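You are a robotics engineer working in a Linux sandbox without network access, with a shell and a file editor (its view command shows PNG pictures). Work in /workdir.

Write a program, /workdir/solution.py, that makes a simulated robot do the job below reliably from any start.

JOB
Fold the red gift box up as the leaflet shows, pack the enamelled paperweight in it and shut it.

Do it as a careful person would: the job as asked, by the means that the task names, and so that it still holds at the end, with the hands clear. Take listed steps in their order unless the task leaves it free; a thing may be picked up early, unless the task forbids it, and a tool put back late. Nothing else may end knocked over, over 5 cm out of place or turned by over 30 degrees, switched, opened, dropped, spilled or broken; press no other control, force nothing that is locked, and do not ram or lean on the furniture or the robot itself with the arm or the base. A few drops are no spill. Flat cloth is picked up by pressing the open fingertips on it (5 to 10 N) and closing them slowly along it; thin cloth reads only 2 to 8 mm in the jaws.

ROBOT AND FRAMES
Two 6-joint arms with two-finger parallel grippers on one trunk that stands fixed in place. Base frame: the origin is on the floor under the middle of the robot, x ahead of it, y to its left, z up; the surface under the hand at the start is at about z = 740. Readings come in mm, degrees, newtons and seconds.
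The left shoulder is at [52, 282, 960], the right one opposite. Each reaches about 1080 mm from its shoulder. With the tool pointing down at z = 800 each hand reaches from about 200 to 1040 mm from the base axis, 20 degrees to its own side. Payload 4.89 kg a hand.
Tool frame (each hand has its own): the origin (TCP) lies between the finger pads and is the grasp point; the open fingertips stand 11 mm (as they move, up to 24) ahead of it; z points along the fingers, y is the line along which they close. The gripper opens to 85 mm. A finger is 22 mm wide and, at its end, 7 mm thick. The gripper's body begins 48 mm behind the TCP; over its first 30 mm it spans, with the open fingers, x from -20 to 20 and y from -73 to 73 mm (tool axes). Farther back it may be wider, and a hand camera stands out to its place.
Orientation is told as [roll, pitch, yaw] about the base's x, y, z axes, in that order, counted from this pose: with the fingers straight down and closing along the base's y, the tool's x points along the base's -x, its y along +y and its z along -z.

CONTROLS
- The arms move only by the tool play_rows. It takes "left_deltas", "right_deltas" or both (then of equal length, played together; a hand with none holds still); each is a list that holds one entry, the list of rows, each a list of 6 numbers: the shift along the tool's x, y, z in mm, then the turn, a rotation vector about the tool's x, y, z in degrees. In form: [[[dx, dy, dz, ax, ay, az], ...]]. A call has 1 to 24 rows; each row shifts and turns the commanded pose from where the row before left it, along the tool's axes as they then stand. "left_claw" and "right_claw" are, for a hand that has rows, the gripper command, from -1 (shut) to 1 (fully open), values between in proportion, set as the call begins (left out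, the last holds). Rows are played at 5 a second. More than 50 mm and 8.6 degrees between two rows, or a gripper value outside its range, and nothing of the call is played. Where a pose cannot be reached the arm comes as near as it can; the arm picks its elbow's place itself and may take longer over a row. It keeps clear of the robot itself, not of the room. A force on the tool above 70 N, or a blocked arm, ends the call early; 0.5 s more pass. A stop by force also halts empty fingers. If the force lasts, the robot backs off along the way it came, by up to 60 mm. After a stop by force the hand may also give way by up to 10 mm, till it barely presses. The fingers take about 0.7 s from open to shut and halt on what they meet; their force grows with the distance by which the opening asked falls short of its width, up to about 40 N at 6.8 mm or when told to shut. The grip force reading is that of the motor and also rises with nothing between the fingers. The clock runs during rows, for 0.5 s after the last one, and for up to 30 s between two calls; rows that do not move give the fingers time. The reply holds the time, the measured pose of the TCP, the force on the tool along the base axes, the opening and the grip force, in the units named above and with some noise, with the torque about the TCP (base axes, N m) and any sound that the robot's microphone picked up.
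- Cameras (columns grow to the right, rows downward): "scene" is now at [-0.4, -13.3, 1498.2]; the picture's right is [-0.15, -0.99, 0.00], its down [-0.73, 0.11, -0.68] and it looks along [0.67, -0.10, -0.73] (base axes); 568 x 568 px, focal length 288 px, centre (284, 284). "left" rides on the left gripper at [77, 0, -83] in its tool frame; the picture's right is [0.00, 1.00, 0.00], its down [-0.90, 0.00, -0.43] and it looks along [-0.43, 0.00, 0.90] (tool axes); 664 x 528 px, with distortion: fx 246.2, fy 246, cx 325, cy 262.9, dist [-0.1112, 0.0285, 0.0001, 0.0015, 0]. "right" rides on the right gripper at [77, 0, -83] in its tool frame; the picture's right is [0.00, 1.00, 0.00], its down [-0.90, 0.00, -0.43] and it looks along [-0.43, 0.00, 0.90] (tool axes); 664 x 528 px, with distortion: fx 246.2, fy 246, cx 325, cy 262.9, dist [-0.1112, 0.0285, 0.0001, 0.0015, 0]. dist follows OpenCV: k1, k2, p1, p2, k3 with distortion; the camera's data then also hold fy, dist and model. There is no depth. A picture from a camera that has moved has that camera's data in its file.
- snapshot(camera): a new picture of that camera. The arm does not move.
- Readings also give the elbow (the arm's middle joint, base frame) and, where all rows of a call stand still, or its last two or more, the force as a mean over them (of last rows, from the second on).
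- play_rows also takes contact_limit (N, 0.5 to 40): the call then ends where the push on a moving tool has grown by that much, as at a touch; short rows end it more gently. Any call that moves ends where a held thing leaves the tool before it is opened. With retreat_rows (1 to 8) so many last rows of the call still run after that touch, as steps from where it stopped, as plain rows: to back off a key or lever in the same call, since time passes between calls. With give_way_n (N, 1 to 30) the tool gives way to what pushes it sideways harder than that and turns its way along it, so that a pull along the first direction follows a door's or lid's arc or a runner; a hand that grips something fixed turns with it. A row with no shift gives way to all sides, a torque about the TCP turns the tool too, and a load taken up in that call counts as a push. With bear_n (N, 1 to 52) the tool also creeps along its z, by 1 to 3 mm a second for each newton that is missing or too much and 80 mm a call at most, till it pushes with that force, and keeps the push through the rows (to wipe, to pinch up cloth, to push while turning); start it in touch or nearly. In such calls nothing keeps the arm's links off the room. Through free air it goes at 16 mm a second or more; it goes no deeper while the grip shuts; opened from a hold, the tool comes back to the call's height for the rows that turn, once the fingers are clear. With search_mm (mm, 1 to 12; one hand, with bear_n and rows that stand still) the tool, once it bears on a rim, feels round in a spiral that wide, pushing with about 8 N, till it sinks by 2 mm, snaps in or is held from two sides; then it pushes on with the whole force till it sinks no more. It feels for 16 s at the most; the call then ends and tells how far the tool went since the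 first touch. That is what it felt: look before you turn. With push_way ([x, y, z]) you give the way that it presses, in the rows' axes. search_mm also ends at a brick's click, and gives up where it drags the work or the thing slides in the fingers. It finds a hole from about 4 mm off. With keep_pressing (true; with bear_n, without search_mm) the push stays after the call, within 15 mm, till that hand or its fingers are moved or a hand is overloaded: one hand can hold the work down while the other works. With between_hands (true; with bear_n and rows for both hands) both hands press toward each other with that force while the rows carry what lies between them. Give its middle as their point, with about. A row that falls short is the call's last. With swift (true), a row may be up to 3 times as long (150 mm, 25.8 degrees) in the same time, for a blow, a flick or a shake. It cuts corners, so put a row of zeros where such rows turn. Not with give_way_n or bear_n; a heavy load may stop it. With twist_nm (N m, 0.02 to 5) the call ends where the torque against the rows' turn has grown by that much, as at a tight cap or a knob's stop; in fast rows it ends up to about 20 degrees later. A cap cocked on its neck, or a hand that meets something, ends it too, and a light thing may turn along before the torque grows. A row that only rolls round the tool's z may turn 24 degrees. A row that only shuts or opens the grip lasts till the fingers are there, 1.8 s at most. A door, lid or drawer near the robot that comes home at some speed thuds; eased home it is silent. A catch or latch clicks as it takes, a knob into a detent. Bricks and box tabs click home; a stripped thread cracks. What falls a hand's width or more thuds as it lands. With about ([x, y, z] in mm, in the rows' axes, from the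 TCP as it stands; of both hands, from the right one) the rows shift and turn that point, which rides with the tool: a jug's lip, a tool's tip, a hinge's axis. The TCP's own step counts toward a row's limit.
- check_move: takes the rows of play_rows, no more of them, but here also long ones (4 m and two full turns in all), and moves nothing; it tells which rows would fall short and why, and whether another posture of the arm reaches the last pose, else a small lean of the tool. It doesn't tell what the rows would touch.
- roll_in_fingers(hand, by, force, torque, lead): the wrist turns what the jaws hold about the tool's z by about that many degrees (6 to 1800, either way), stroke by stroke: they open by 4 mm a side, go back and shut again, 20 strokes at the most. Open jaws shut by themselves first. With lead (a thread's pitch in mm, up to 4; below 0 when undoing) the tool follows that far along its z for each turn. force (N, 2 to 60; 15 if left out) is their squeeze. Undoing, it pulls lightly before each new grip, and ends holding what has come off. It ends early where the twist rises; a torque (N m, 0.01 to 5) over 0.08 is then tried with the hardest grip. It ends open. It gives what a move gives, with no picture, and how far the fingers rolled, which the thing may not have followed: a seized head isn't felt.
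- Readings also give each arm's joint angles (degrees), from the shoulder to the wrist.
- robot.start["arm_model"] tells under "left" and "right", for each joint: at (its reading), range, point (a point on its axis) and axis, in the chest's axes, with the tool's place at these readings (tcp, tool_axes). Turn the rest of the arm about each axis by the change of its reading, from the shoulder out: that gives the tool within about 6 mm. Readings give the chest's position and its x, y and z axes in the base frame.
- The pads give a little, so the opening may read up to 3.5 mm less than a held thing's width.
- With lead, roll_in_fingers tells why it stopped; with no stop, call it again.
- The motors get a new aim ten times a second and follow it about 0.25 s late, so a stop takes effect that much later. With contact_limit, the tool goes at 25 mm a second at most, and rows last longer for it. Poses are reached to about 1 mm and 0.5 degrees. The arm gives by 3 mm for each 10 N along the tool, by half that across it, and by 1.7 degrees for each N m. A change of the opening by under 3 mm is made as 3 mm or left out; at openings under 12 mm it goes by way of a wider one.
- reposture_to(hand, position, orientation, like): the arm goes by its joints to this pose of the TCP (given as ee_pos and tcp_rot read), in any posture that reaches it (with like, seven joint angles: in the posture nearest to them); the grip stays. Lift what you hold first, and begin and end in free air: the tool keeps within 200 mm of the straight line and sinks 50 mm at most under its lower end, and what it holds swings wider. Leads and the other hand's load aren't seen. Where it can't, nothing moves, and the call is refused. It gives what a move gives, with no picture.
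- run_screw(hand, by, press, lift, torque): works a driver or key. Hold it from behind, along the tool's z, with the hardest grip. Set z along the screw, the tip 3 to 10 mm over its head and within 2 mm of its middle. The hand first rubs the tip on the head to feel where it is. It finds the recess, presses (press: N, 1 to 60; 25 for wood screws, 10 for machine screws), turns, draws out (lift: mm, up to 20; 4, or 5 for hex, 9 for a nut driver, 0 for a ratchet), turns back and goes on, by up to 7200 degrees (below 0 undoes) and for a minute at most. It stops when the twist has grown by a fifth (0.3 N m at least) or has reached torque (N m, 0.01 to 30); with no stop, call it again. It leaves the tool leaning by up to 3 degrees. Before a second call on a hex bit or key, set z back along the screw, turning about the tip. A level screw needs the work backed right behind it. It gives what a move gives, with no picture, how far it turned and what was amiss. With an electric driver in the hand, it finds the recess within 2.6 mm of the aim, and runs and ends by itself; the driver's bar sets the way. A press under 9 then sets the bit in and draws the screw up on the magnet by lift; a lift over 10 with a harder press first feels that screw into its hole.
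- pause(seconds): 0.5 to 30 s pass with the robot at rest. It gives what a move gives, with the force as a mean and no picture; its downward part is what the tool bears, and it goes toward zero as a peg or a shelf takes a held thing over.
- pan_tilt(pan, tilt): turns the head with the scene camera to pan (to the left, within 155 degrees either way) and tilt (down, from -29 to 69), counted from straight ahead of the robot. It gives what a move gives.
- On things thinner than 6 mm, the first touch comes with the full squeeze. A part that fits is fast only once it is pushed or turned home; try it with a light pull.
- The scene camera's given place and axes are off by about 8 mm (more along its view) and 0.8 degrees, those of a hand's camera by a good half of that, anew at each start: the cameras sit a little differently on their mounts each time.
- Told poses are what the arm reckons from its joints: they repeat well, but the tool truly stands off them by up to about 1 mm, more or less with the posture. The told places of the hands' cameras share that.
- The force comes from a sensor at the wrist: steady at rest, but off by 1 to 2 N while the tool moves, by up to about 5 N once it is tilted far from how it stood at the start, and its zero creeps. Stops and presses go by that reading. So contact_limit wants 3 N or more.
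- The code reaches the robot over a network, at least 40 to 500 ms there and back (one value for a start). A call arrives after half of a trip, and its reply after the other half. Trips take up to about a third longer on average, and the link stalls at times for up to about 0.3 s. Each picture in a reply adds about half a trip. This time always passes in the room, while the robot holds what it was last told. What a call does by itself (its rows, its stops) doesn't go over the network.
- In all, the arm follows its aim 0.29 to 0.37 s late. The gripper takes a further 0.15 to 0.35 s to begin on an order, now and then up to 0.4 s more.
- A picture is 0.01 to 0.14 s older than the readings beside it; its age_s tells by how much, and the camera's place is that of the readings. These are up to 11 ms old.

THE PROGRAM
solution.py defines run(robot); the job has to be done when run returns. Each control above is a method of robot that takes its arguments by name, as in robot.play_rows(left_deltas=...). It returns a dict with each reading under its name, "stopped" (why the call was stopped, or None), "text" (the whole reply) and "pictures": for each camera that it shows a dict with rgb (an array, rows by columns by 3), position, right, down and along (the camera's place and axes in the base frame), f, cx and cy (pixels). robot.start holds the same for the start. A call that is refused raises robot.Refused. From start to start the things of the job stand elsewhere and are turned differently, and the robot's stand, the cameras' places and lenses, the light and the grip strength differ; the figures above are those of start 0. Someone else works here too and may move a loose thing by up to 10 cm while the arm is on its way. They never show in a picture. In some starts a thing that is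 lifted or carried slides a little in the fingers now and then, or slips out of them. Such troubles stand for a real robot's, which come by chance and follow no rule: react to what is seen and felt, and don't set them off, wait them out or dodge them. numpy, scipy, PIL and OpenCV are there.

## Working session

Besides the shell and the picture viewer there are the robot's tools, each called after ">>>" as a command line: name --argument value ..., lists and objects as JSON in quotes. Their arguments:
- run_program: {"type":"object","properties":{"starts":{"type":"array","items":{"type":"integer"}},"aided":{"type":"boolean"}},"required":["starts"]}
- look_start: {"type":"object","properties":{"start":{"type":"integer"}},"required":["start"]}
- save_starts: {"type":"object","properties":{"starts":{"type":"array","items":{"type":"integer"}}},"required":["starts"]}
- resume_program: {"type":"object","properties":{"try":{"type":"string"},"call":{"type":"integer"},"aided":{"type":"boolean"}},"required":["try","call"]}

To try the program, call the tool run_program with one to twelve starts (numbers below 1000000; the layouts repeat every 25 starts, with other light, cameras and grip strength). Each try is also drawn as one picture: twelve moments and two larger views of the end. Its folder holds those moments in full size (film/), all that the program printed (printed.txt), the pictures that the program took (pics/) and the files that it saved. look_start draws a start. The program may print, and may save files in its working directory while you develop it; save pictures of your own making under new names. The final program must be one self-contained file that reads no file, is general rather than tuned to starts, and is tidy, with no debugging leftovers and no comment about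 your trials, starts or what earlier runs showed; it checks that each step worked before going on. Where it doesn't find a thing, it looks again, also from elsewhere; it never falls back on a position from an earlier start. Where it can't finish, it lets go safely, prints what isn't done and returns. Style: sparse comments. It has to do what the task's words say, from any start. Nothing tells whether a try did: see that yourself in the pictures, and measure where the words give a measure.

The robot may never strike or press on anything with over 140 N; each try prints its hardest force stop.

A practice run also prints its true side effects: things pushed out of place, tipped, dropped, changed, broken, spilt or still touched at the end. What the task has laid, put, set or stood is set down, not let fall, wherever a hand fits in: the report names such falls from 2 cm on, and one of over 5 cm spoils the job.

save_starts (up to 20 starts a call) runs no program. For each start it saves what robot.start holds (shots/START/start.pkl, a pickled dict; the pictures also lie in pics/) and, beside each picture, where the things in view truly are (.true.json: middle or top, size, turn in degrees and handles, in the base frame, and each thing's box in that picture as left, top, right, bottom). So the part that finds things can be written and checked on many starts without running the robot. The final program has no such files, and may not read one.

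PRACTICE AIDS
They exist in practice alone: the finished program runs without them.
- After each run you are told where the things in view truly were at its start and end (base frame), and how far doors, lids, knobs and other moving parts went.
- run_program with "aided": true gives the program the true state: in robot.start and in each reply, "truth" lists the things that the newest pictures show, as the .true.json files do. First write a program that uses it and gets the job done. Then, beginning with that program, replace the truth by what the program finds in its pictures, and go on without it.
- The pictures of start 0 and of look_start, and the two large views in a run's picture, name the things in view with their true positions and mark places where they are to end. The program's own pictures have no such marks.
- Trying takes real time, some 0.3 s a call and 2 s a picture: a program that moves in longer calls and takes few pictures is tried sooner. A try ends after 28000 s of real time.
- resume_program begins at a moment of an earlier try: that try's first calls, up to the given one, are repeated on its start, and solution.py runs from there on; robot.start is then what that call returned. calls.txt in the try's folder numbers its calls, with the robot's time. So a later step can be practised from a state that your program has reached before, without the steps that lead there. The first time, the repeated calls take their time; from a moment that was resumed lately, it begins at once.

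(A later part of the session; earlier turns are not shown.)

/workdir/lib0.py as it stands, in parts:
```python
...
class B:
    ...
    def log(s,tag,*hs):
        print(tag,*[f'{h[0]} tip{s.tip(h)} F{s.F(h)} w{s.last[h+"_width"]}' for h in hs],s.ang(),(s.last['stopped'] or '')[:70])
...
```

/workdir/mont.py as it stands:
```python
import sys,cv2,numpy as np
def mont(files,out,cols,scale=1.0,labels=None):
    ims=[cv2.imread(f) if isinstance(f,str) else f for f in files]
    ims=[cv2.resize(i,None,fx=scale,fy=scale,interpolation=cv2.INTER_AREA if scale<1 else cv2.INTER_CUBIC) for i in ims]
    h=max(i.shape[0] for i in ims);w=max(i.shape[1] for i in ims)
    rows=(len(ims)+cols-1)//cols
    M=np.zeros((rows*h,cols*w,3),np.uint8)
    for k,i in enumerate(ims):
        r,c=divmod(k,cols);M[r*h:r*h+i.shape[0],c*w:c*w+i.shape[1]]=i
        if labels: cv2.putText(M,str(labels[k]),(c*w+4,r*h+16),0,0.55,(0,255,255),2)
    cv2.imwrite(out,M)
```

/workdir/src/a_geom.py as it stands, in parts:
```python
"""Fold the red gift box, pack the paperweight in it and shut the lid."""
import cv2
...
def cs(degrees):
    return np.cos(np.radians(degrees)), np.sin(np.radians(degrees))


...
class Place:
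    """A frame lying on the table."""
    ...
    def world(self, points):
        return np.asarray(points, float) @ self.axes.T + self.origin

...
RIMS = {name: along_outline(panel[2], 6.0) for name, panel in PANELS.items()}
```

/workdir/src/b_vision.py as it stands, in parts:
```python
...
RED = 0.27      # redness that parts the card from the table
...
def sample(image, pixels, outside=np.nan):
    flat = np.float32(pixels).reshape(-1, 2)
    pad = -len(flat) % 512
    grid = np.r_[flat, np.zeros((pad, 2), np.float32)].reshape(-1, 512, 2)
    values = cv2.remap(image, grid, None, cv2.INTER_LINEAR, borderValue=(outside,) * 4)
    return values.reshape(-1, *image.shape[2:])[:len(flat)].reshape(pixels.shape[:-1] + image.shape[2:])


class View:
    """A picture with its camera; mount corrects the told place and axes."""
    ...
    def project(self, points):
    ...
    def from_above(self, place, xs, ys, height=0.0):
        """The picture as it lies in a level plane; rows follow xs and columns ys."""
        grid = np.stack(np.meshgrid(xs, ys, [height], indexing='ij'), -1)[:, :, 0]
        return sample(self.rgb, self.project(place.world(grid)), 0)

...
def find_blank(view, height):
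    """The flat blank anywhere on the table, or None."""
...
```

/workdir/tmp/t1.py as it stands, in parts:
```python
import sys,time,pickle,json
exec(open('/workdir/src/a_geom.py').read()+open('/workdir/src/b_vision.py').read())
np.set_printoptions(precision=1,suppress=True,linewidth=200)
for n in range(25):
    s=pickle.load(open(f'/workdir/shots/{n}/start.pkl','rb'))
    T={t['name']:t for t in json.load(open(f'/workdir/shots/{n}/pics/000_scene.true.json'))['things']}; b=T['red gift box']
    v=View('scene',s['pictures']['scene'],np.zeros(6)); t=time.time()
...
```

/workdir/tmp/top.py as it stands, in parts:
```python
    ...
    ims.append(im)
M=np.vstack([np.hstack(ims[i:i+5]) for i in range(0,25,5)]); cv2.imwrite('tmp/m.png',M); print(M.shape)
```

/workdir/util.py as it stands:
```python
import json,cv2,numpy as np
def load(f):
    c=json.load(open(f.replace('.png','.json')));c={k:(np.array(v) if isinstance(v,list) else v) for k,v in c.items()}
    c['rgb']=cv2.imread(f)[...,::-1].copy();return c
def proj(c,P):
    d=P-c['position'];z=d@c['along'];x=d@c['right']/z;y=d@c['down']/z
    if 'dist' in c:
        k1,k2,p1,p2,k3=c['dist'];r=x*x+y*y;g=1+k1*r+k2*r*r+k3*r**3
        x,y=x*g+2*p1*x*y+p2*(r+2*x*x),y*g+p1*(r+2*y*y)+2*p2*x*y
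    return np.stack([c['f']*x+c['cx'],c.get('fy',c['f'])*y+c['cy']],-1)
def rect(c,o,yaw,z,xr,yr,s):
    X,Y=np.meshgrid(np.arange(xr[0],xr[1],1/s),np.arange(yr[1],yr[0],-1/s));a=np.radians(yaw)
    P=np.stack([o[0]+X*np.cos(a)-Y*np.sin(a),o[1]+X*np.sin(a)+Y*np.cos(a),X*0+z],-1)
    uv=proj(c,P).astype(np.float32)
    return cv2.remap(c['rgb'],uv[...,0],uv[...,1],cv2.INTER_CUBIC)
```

View /workdir/tmp/a.png

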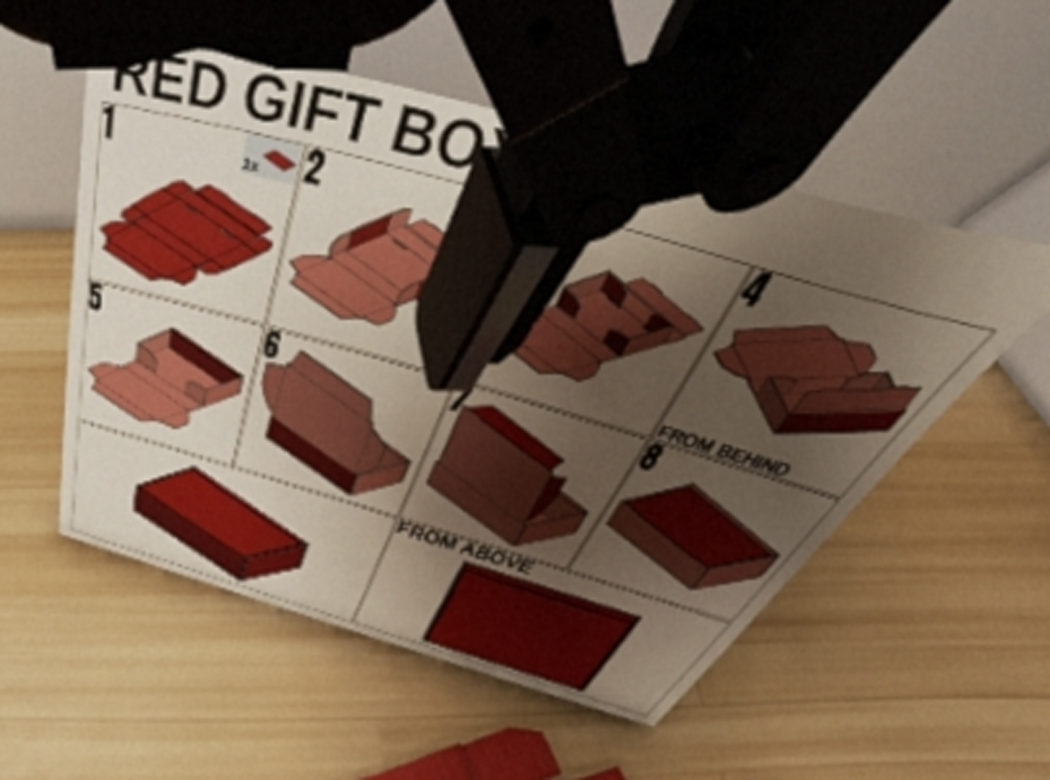

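```bash
cd /workdir && ls runs/02[2-6]*/pics/*{left,right}.png runs/03[1-4]*/pics/*{left,right}.png | grep -v /000_ | tr '\n' ' '; python3 - <<'E'
import glob
from mont import *
f=[x for r in ('024','026','033','034') for x in sorted(glob.glob(f'runs/{r}*/pics/*.png')) if '000_' not in x and 'scene' not in x]
print(f); mont(f[-6:],'tmp/a.png',3,.8,[x[5:8]+x[-14:] for x in f[-6:]])
E
```

```text
runs/022_start11/pics/126_right.png runs/022_start11/pics/135_right.png runs/023_start11/pics/144_right.png runs/023_start11/pics/147_right.png runs/024_start11/pics/162_right.png runs/024_start11/pics/164_right.png runs/026_start11/pics/236_left.png runs/032_start11/pics/272_right.png runs/033_start11/pics/284_right.png runs/034_start11/pics/286_right.png runs/034_start11/pics/332_right.png ['runs/024_start11/pics/162_right.png', 'runs/024_start11/pics/164_right.png', 'runs/026_start11/pics/236_left.png', 'runs/033_start11/pics/284_right.png', 'runs/034_start11/pics/286_right.png', 'runs/034_start11/pics/332_right.png']ls: cannot access 'runs/03[1-4]*/pics/*left.png': No such file or directory
```

View /workdir/tmp/a.png

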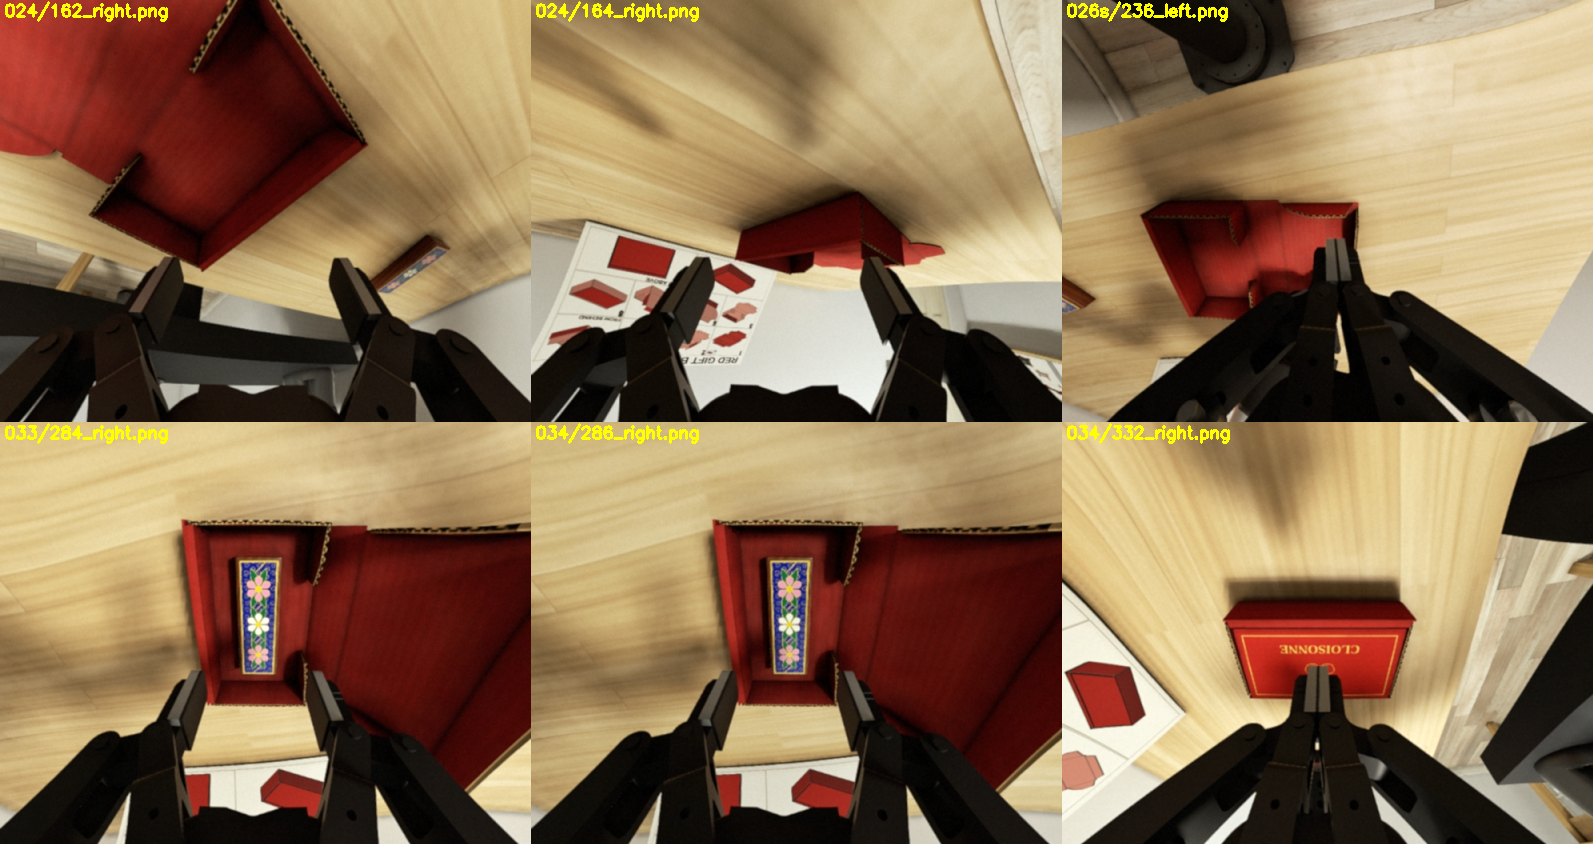

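```bash
cd /workdir && cat > src/c_scene.py <<'E'


class Table:
    """Where the table top is and what stands on it, from a scene picture."""

    STEP = 4.0
    XS, YS = np.arange(100, 1250, STEP), np.arange(-700, 700, STEP)

    def __init__(self, view, box):
        top = view.from_above(Place(0, 0, 0, box.origin[2]), self.XS, self.YS) + 8
        grid = np.stack(np.meshgrid(self.XS, self.YS, indexing='ij'), -1)
        middle = box.world([0, 44, 0])[:2]
        red = np.uint8((top[..., 0] - top[..., 1]) / (top[..., 0] + top[..., 1] + 4) > RED)
        card = cv2.dilate(red, np.ones((5, 5), np.uint8)) > 0
        around = ~card & (np.linalg.norm(grid - middle, axis=-1) < 190)
        brightness = np.log(top[..., 1])
        tint = cv2.GaussianBlur(np.log(top[..., 2]) - brightness, (0, 0), 1.0)
        odd = (tint - np.median(tint[around]) > 0.17) & ~card
        self.inward, self.edge = self.front_edge(np.where(card, np.nan, brightness), middle)
        things = np.uint8(odd & (self.support(grid) > 20))
        things = cv2.morphologyEx(things, cv2.MORPH_OPEN, np.ones((3, 3), np.uint8))
        things[self.XS < BEAM] = 1
        self.room = self.STEP * (cv2.distanceTransform(1 - things, cv2.DIST_L2, 5)
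                                 - cv2.distanceTransform(things, cv2.DIST_L2, 5))

    def pixels(self, points):
        return (points[..., 1::-1] - [self.YS[0], self.XS[0]]) / self.STEP

    def front_edge(self, brightness, middle):
        """The first long, straight step in brightness between the box and the robot."""
        depths, along = np.arange(30, 420, 2.0), np.arange(-400, 401, 8.0)
        bearings = np.arange(-60, 60.1, 0.5)
        steps = []
        for bearing in bearings:
            c, s = cs(bearing)
            lines = middle + depths[:, None, None] * [-c, -s] + along[:, None] * [-s, c]
            values = sample(brightness, self.pixels(lines))
            drop = np.nan_to_num(np.clip(values[:-4] - values[4:], -0.3, 0.3))
            steps.append(np.abs(drop.mean(1)))
        steps = np.array(steps)
        strong = steps.max(0) > max(0.07, 0.4 * steps.max())
        first = strong.argmax()
        k, d = np.unravel_index(steps[:, first:first + 8].argmax(), (len(bearings), 8))
        inward = np.array(cs(bearings[k]))
        self.debug = steps.max(0)
        return inward, middle @ inward - depths[first + d + 2]

    def support(self, points):
        """How far points lie behind the table's front edge."""
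        return points[..., :2] @ self.inward - self.edge

    def clearance(self, points):
        return sample(self.room, self.pixels(points), 0)
E
sed -i 's/^HOVER = 130.0 .*/&\nBEAM = 180.0    # the robot'"'"'s own frame reaches this far ahead/' src/a_geom.py
cat > tmp/t2.py <<'E'
import sys,time,pickle,json
exec(''.join(open('/workdir/src/'+f).read() for f in('a_geom.py','b_vision.py','c_scene.py')))
np.set_printoptions(precision=2,suppress=True,linewidth=200)
def calibrated(n):
    s=pickle.load(open(f'/workdir/shots/{n}/start.pkl','rb'))
    T={t['name']:t for t in json.load(open(f'/workdir/shots/{n}/pics/000_scene.true.json'))['things']}; b=T['red gift box']
    v=View('scene',s['pictures']['scene'],np.zeros(6))
    box=find_blank(v,740.); true=Place(*b['centre'][:2],b['yaw'],740.)
    P=np.c_[np.vstack([r[0] for r in RIMS.values()])[::5],np.zeros(len(np.vstack([r[0] for r in RIMS.values()])[::5]))]
    px=v.project(box.world(P))
    def e(m):
        v.mount[:]=m; return np.r_[(v.project(true.world(P))-px).ravel(),m/np.repeat([10,1.],3)*3]
    e(least_squares(e,np.zeros(6)).x)
    return s,T,v,true
if __name__=='__main__':
  ims=[];keep={}
  for n in range(25):
    s,T,v,true=calibrated(n); t=time.time()
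    tb=Table(v,true); keep[n]=(T,tb.room,tb.inward,tb.edge)
    im=v.from_above(Place(0,0,0,740),tb.XS,tb.YS).astype(np.uint8)[...,::-1].copy()
    im[tb.room<0]=im[tb.room<0]//2+np.uint8([120,0,0])
    g=np.stack(np.meshgrid(tb.XS,tb.YS,indexing='ij'),-1); im[np.abs(tb.support(g))<2.2]=(0,255,0)
    im=im[::-1,::-1].copy(); cv2.putText(im,str(n),(300,20),0,.7,(0,0,255),2); ims.append(im)
    d=tb.debug; f=(d>max(.07,.4*d.max())).argmax()
    print(n,round(tb.edge),round(np.degrees(np.arctan2(*tb.inward[::-1])),1),'max',d.max().round(2),'first',d[f:f+8].max().round(2),'before',d[:max(1,f-6)].max().round(2),round(time.time()-t,1),end=' | ' if n%2==0 else '\n')
  pickle.dump(keep,open('tmp/tables.pkl','wb'))
  cv2.imwrite('tmp/m.png',np.vstack([np.hstack(ims[i:i+5]) for i in range(0,25,5)]))
E
python3 tmp/t2.py
```

```text
0 543 -1.0 max 0.3 first 0.3 before 0.08 0.2 | 1 495 0.0 max 0.27 first 0.27 before 0.07 0.2
2 594 -0.5 max 0.3 first 0.3 before 0.08 0.2 | 3 545 0.0 max 0.3 first 0.3 before 0.09 0.2
4 543 0.5 max 0.3 first 0.3 before 0.08 0.2 | 5 592 0.5 max 0.3 first 0.3 before 0.08 0.1
6 546 -0.5 max 0.3 first 0.3 before 0.08 0.2 | 7 592 -0.5 max 0.3 first 0.3 before 0.08 0.1
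8 592 -0.5 max 0.3 first 0.3 before 0.08 0.1 | 9 446 45.0 max 0.28 first 0.28 before 0.08 0.2
10 548 0.0 max 0.3 first 0.3 before 0.07 0.1 | 11 289 -1.0 max 0.3 first 0.3 before 0.09 0.2
12 194 -1.0 max 0.28 first 0.28 before 0.07 0.2 | 13 646 -0.5 max 0.3 first 0.3 before 0.07 0.2
14 543 -0.5 max 0.3 first 0.3 before 0.09 0.1 | 15 495 -0.5 max 0.3 first 0.3 before 0.09 0.2
16 652 -1.0 max 0.22 first 0.2 before 0.07 0.2 | 17 195 -6.0 max 0.21 first 0.11 before 0.06 0.1
18 294 0.0 max 0.25 first 0.25 before 0.07 0.2 | 19 593 0.5 max 0.3 first 0.3 before 0.08 0.2
20 544 0.5 max 0.3 first 0.3 before 0.08 0.1 | 21 642 0.5 max 0.26 first 0.25 before 0.08 0.1
22 495 -0.5 max 0.3 first 0.3 before 0.08 0.2 | 23 495 0.0 max 0.3 first 0.3 before 0.09 0.1
24 596 0.0 max 0.28 first 0.28 before 0.07 0.2 | 
```

View /workdir/tmp/m.png

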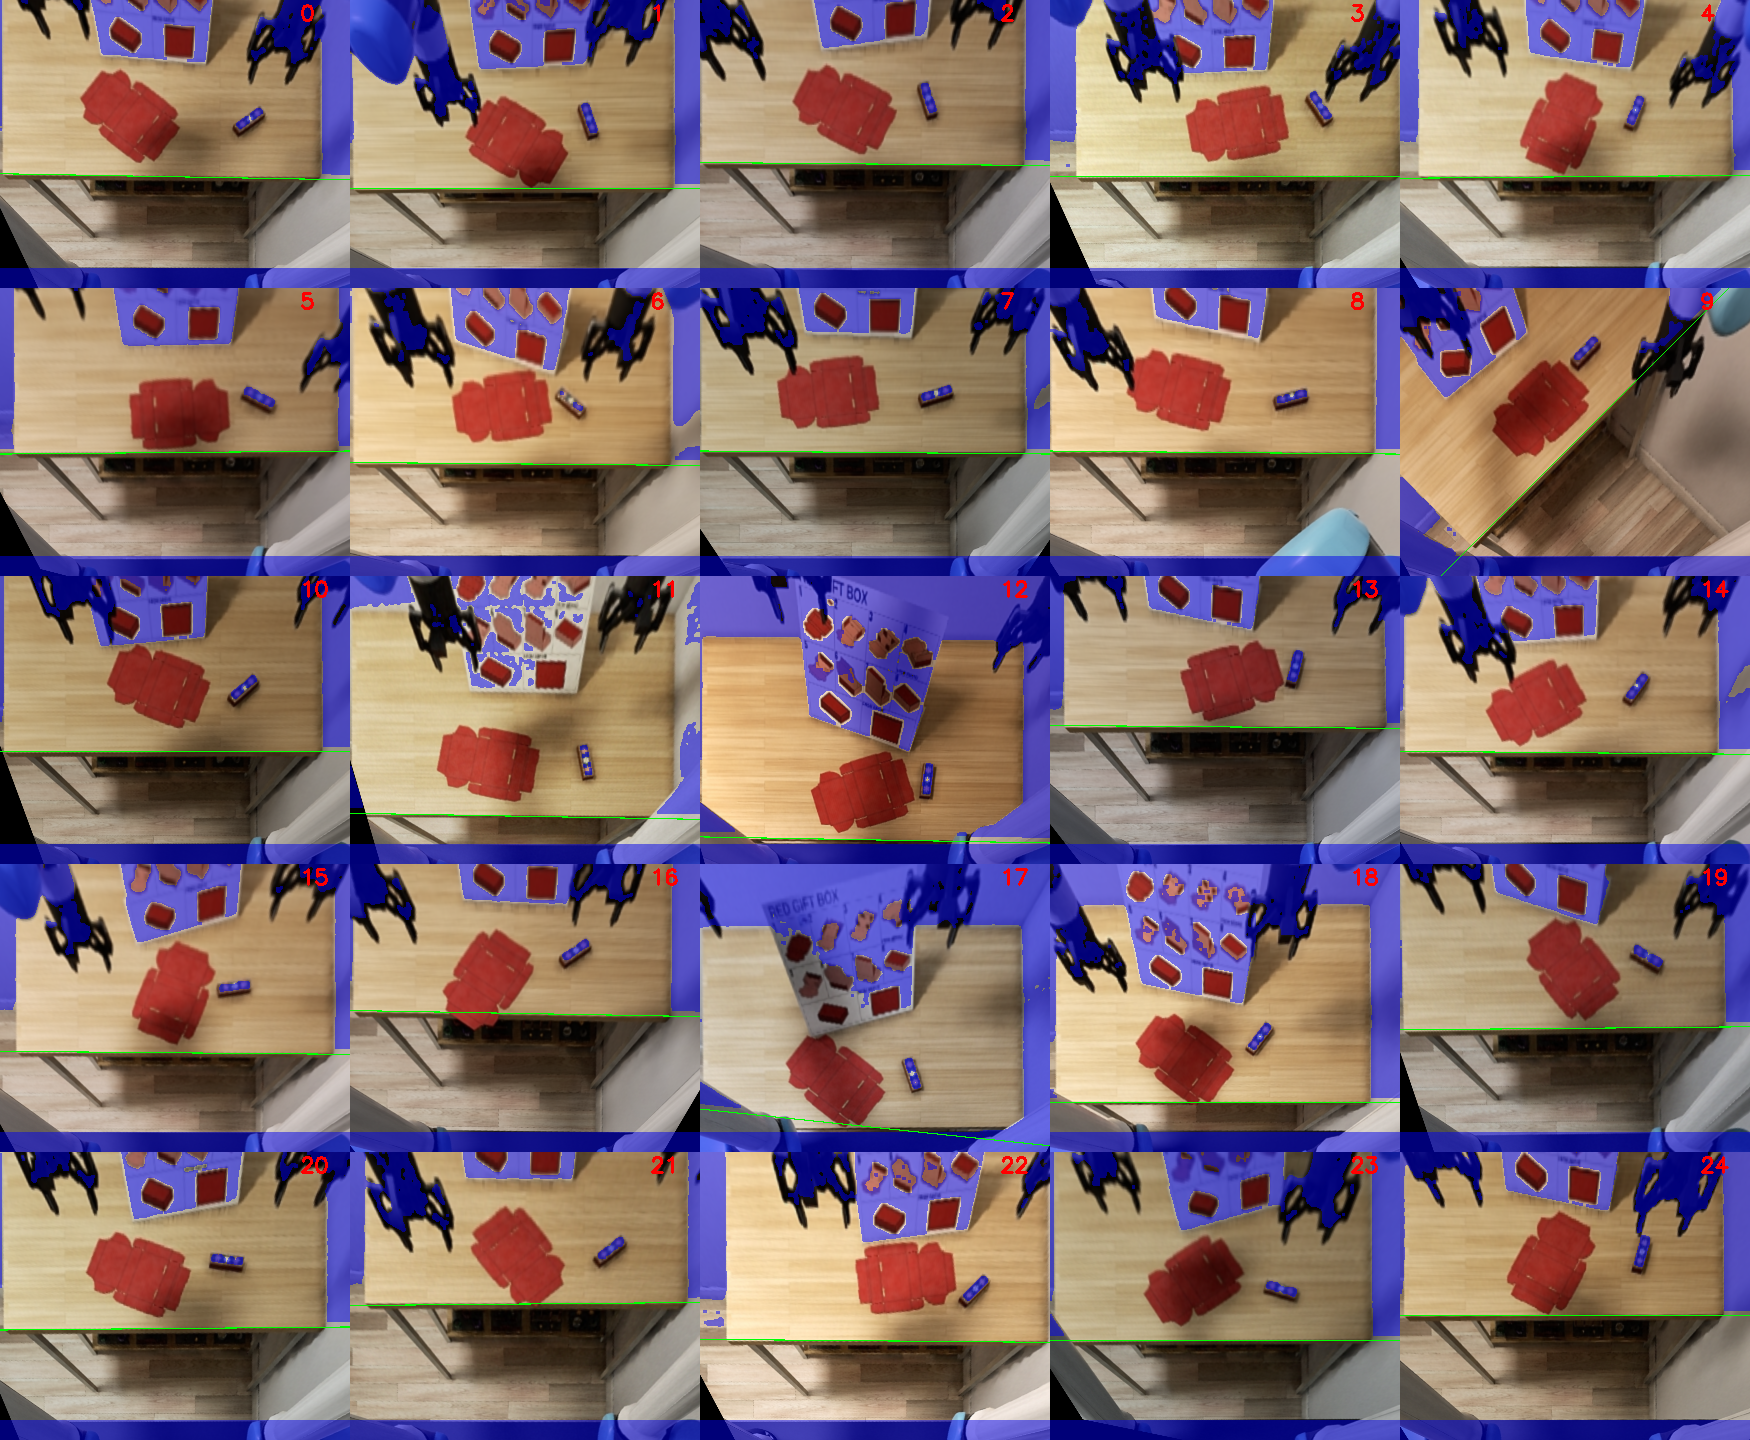

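```bash
cd /workdir && cat > tmp/t3.py <<'E'
exec(open('/workdir/tmp/t2.py').read().split("if __name__")[0])
ims=[]
for n in (11,17,12,6,22,3,9,7):
    s,T,v,true=calibrated(n)
    XS,YS=Table.XS,Table.YS
    top=v.from_above(Place(0,0,0,740),XS,YS)+8
    L=np.log(top); grid=np.stack(np.meshgrid(XS,YS,indexing='ij'),-1); middle=true.world([0,44,0])[:2]
    red = np.uint8((top[..., 0] - top[..., 1]) / (top[..., 0] + top[..., 1] + 4) > RED)
    card = cv2.dilate(red, np.ones((5, 5), np.uint8)) > 0
    around = ~card & (np.linalg.norm(grid - middle, axis=-1) < 190)
    row=[]
    for t in (L[...,2]-L[...,1],L[...,2]-L[...,0]):
        t=cv2.GaussianBlur(t,(0,0),1.); m=np.median(t[around]); print(n,m.round(2),np.percentile(t[around]-m,[10,25,75,90]),np.median(top[around],0),end=' ')
        row.append(cv2.applyColorMap(np.uint8(np.clip((t-m)*400+80,0,255)),cv2.COLORMAP_JET)[::-1,::-1])
    print(); ims.append(np.hstack(row))
cv2.imwrite('tmp/m.png',np.vstack([np.hstack(ims[i:i+2]) for i in range(0,8,2)]))
E
python3 tmp/t3.py
```

```text
11 -0.25 [-0.09 -0.04  0.03  0.04] [220.88 202.59 158.25] 11 -0.34 [-0.14 -0.06  0.04  0.06] [220.88 202.59 158.25] 
17 -0.16 [-0.04 -0.03  0.04  0.06] [196.38 179.27 150.66] 17 -0.27 [-0.08 -0.06  0.06  0.1 ] [196.38 179.27 150.66] 
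12 -0.39 [-0.02 -0.01  0.02  0.04] [189.95 147.09 101.07] 12 -0.65 [-0.07 -0.05  0.04  0.07] [189.95 147.09 101.07] 
6 -0.3 [-0.03 -0.02  0.01  0.02] [228.87 195.6  143.96] 6 -0.47 [-0.05 -0.03  0.02  0.04] [228.87 195.6  143.96] 
22 -0.32 [-0.06 -0.02  0.13  0.22] [199.64 166.01 124.25] 22 -0.51 [-0.11 -0.05  0.18  0.33] [199.64 166.01 124.25] 
3 -0.31 [-0.05 -0.03  0.02  0.04] [209.12 189.01 138.24] 3 -0.42 [-0.09 -0.07  0.04  0.06] [209.12 189.01 138.24] 
9 -0.36 [-0.02 -0.02  0.02  0.03] [206.45 163.59 113.62] 9 -0.6 [-0.07 -0.05  0.04  0.05] [206.45 163.59 113.62] 
7 -0.24 [-0.02 -0.01  0.01  0.01] [190.44 171.49 135.17] 7 -0.35 [-0.04 -0.02  0.02  0.02] [190.44 171.49 135.17] 
```

View /workdir/tmp/m.png

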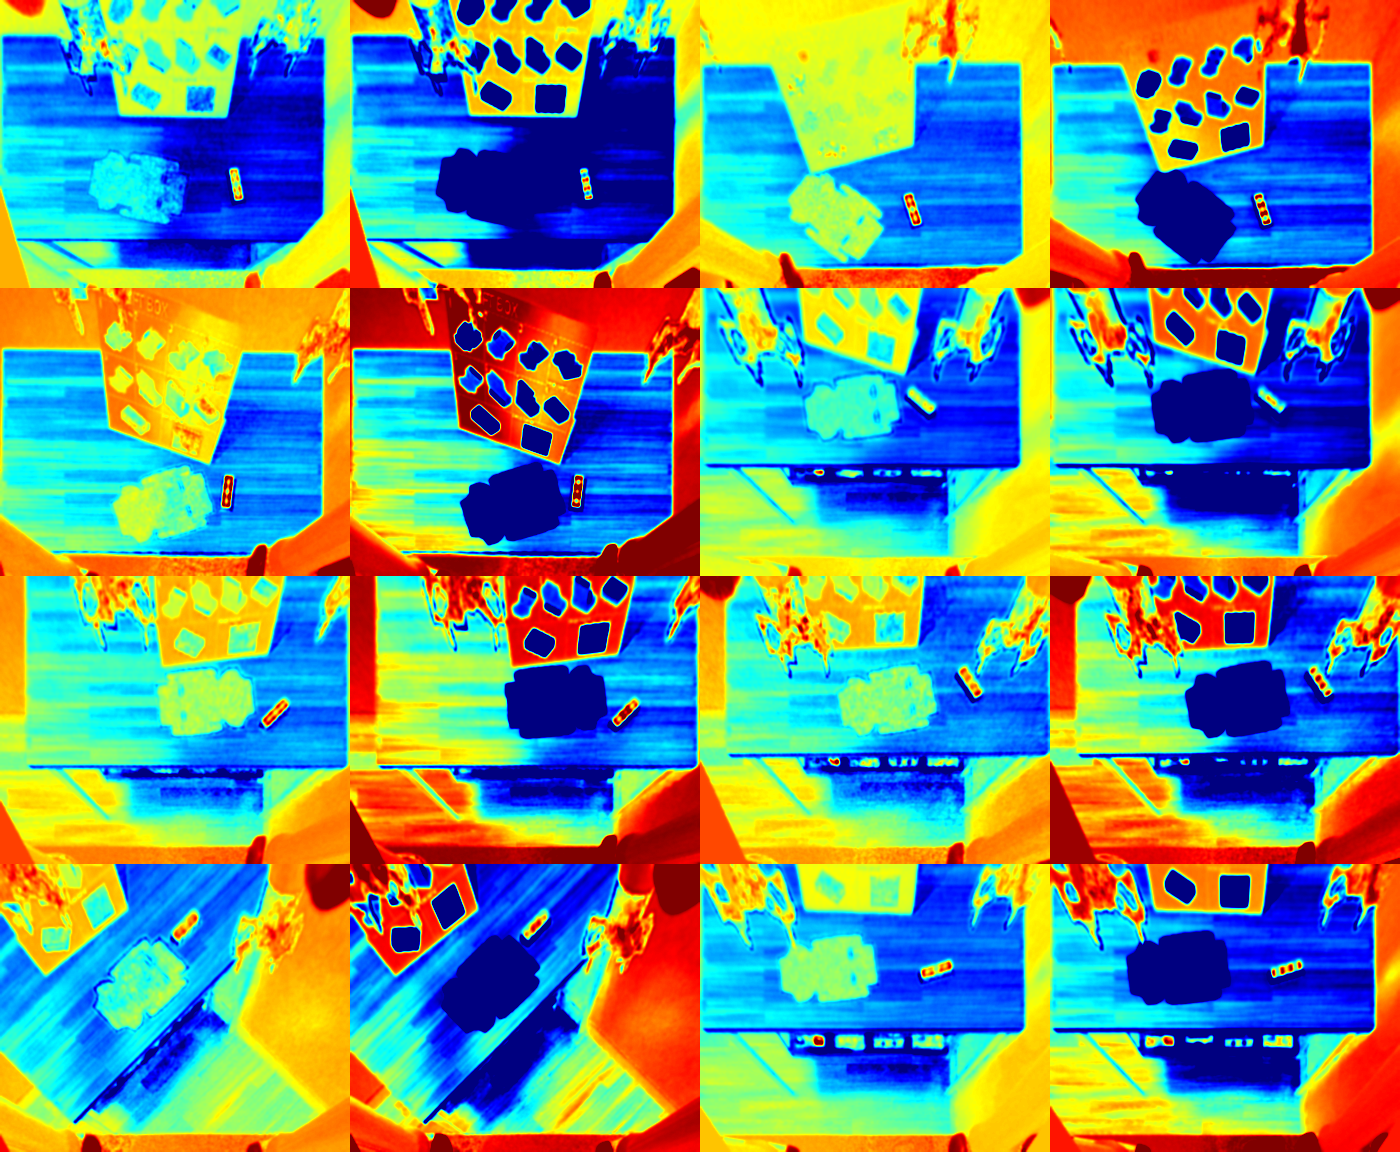

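```bash
cd /workdir && cat > src/c_scene.py <<'E'


class Table:
    """Where the table top is and what stands on it, from a scene picture."""

    STEP = 4.0
    XS, YS = np.arange(100, 1250, STEP), np.arange(-700, 700, STEP)

    def __init__(self, view, box):
        top = view.from_above(Place(0, 0, 0, box.origin[2]), self.XS, self.YS) + 8
        grid = np.stack(np.meshgrid(self.XS, self.YS, indexing='ij'), -1)
        middle = box.world([0, 44, 0])[:2]
        red = np.uint8((top[..., 0] - top[..., 1]) / (top[..., 0] + top[..., 1] + 4) > RED)
        _, blobs = cv2.connectedComponents(cv2.morphologyEx(red, cv2.MORPH_CLOSE, np.ones((3, 3), np.uint8)))
        own = blobs[(np.linalg.norm(grid - middle, axis=-1) < 60) & (red > 0)]
        card = cv2.dilate(np.uint8(np.isin(blobs, own)), np.ones((5, 5), np.uint8)) > 0
        brightness = np.log(top[..., 1])
        self.inward, self.edge = self.front_edge(np.where(card, np.nan, brightness), middle)

        tint = cv2.GaussianBlur(np.log(top[..., 2]) - brightness, (0, 0), 1.0)
        depth, along = self.support(grid), (grid - middle) @ (self.inward[::-1] * [-1, 1])
        strip = ~card & (depth > 15) & (depth < 300) & (np.abs(along) < 450)
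        terms = np.clip(along / 450, -1, 1)[..., None] ** np.arange(3)
        wood = strip
        for _ in range(4):
            excess = tint - terms @ np.linalg.lstsq(terms[wood], tint[wood], rcond=None)[0]
            wood = strip & (np.abs(excess) < 0.06)
        things = np.uint8((excess > 0.11) & ~card & (depth > 20))
        things = cv2.morphologyEx(things, cv2.MORPH_OPEN, np.ones((3, 3), np.uint8))
        things = cv2.morphologyEx(things, cv2.MORPH_CLOSE, np.ones((9, 9), np.uint8))
        things[self.XS < BEAM] = 1
        self.room = self.STEP * (cv2.distanceTransform(1 - things, cv2.DIST_L2, 5)
                                 - cv2.distanceTransform(things, cv2.DIST_L2, 5))

    def pixels(self, points):
        return (points[..., 1::-1] - [self.YS[0], self.XS[0]]) / self.STEP

    def front_edge(self, brightness, middle):
        """The first long, straight step in brightness between the box and the robot."""
        depths, along = np.arange(10, 450, 2.0), np.arange(-400, 401, 8.0)
        bearings = np.arange(-60, 60.1, 0.5)
        steps = []
        for bearing in bearings:
            c, s = cs(bearing)
            lines = middle + depths[:, None, None] * [-c, -s] + along[:, None] * [-s, c]
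            values = sample(brightness, self.pixels(lines))
            steps.append(np.abs(np.nan_to_num(np.clip(values[:-4] - values[4:], -0.3, 0.3)).mean(1)))
        steps = np.array(steps)
        first = (steps.max(0) > 0.65 * steps.max()).argmax()
        near = steps[:, first:first + 10]
        k, d = np.unravel_index(near.argmax(), near.shape)
        inward = np.array(cs(bearings[k]))
        self.debug = steps.max(0)
        return inward, middle @ inward - depths[first + d + 2]

    def support(self, points):
        """How far points lie behind the table's front edge."""
        return points[..., :2] @ self.inward - self.edge

    def clearance(self, points):
        return sample(self.room, self.pixels(points), 0)
E
python3 tmp/t2.py | cut -c1-150 | sed -n '8,10p'; python3 - <<'E'
import json,sys
sys.path.insert(0,'/workdir')
from util import *
ims=[]
for n in range(24):
    T={t['name']:t for t in json.load(open(f'/workdir/shots/{n}/pics/000_scene.true.json'))['things']}['enamelled paperweight']
    c=load(f'/workdir/shots/{n}/pics/000_scene.png')
    ims.append(rect(c,T['centre'],T['yaw'],762,(-110,110),(-70,70),1)[...,::-1])
cv2.imwrite('/workdir/tmp/a.png',np.vstack([np.hstack(ims[i:i+6]) for i in range(0,24,6)]))
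E
```

```text
14 543 -0.5 max 0.3 first 0.3 before 0.09 0.2 | 15 495 -0.5 max 0.3 first 0.3 before 0.09 0.1
16 646 -1.0 max 0.22 first 0.12 before 0.07 0.2 | 17 180 0.0 max 0.21 first 0.11 before 0.06 0.2
18 294 0.0 max 0.25 first 0.25 before 0.07 0.2 | 19 593 0.5 max 0.3 first 0.3 before 0.08 0.2
```

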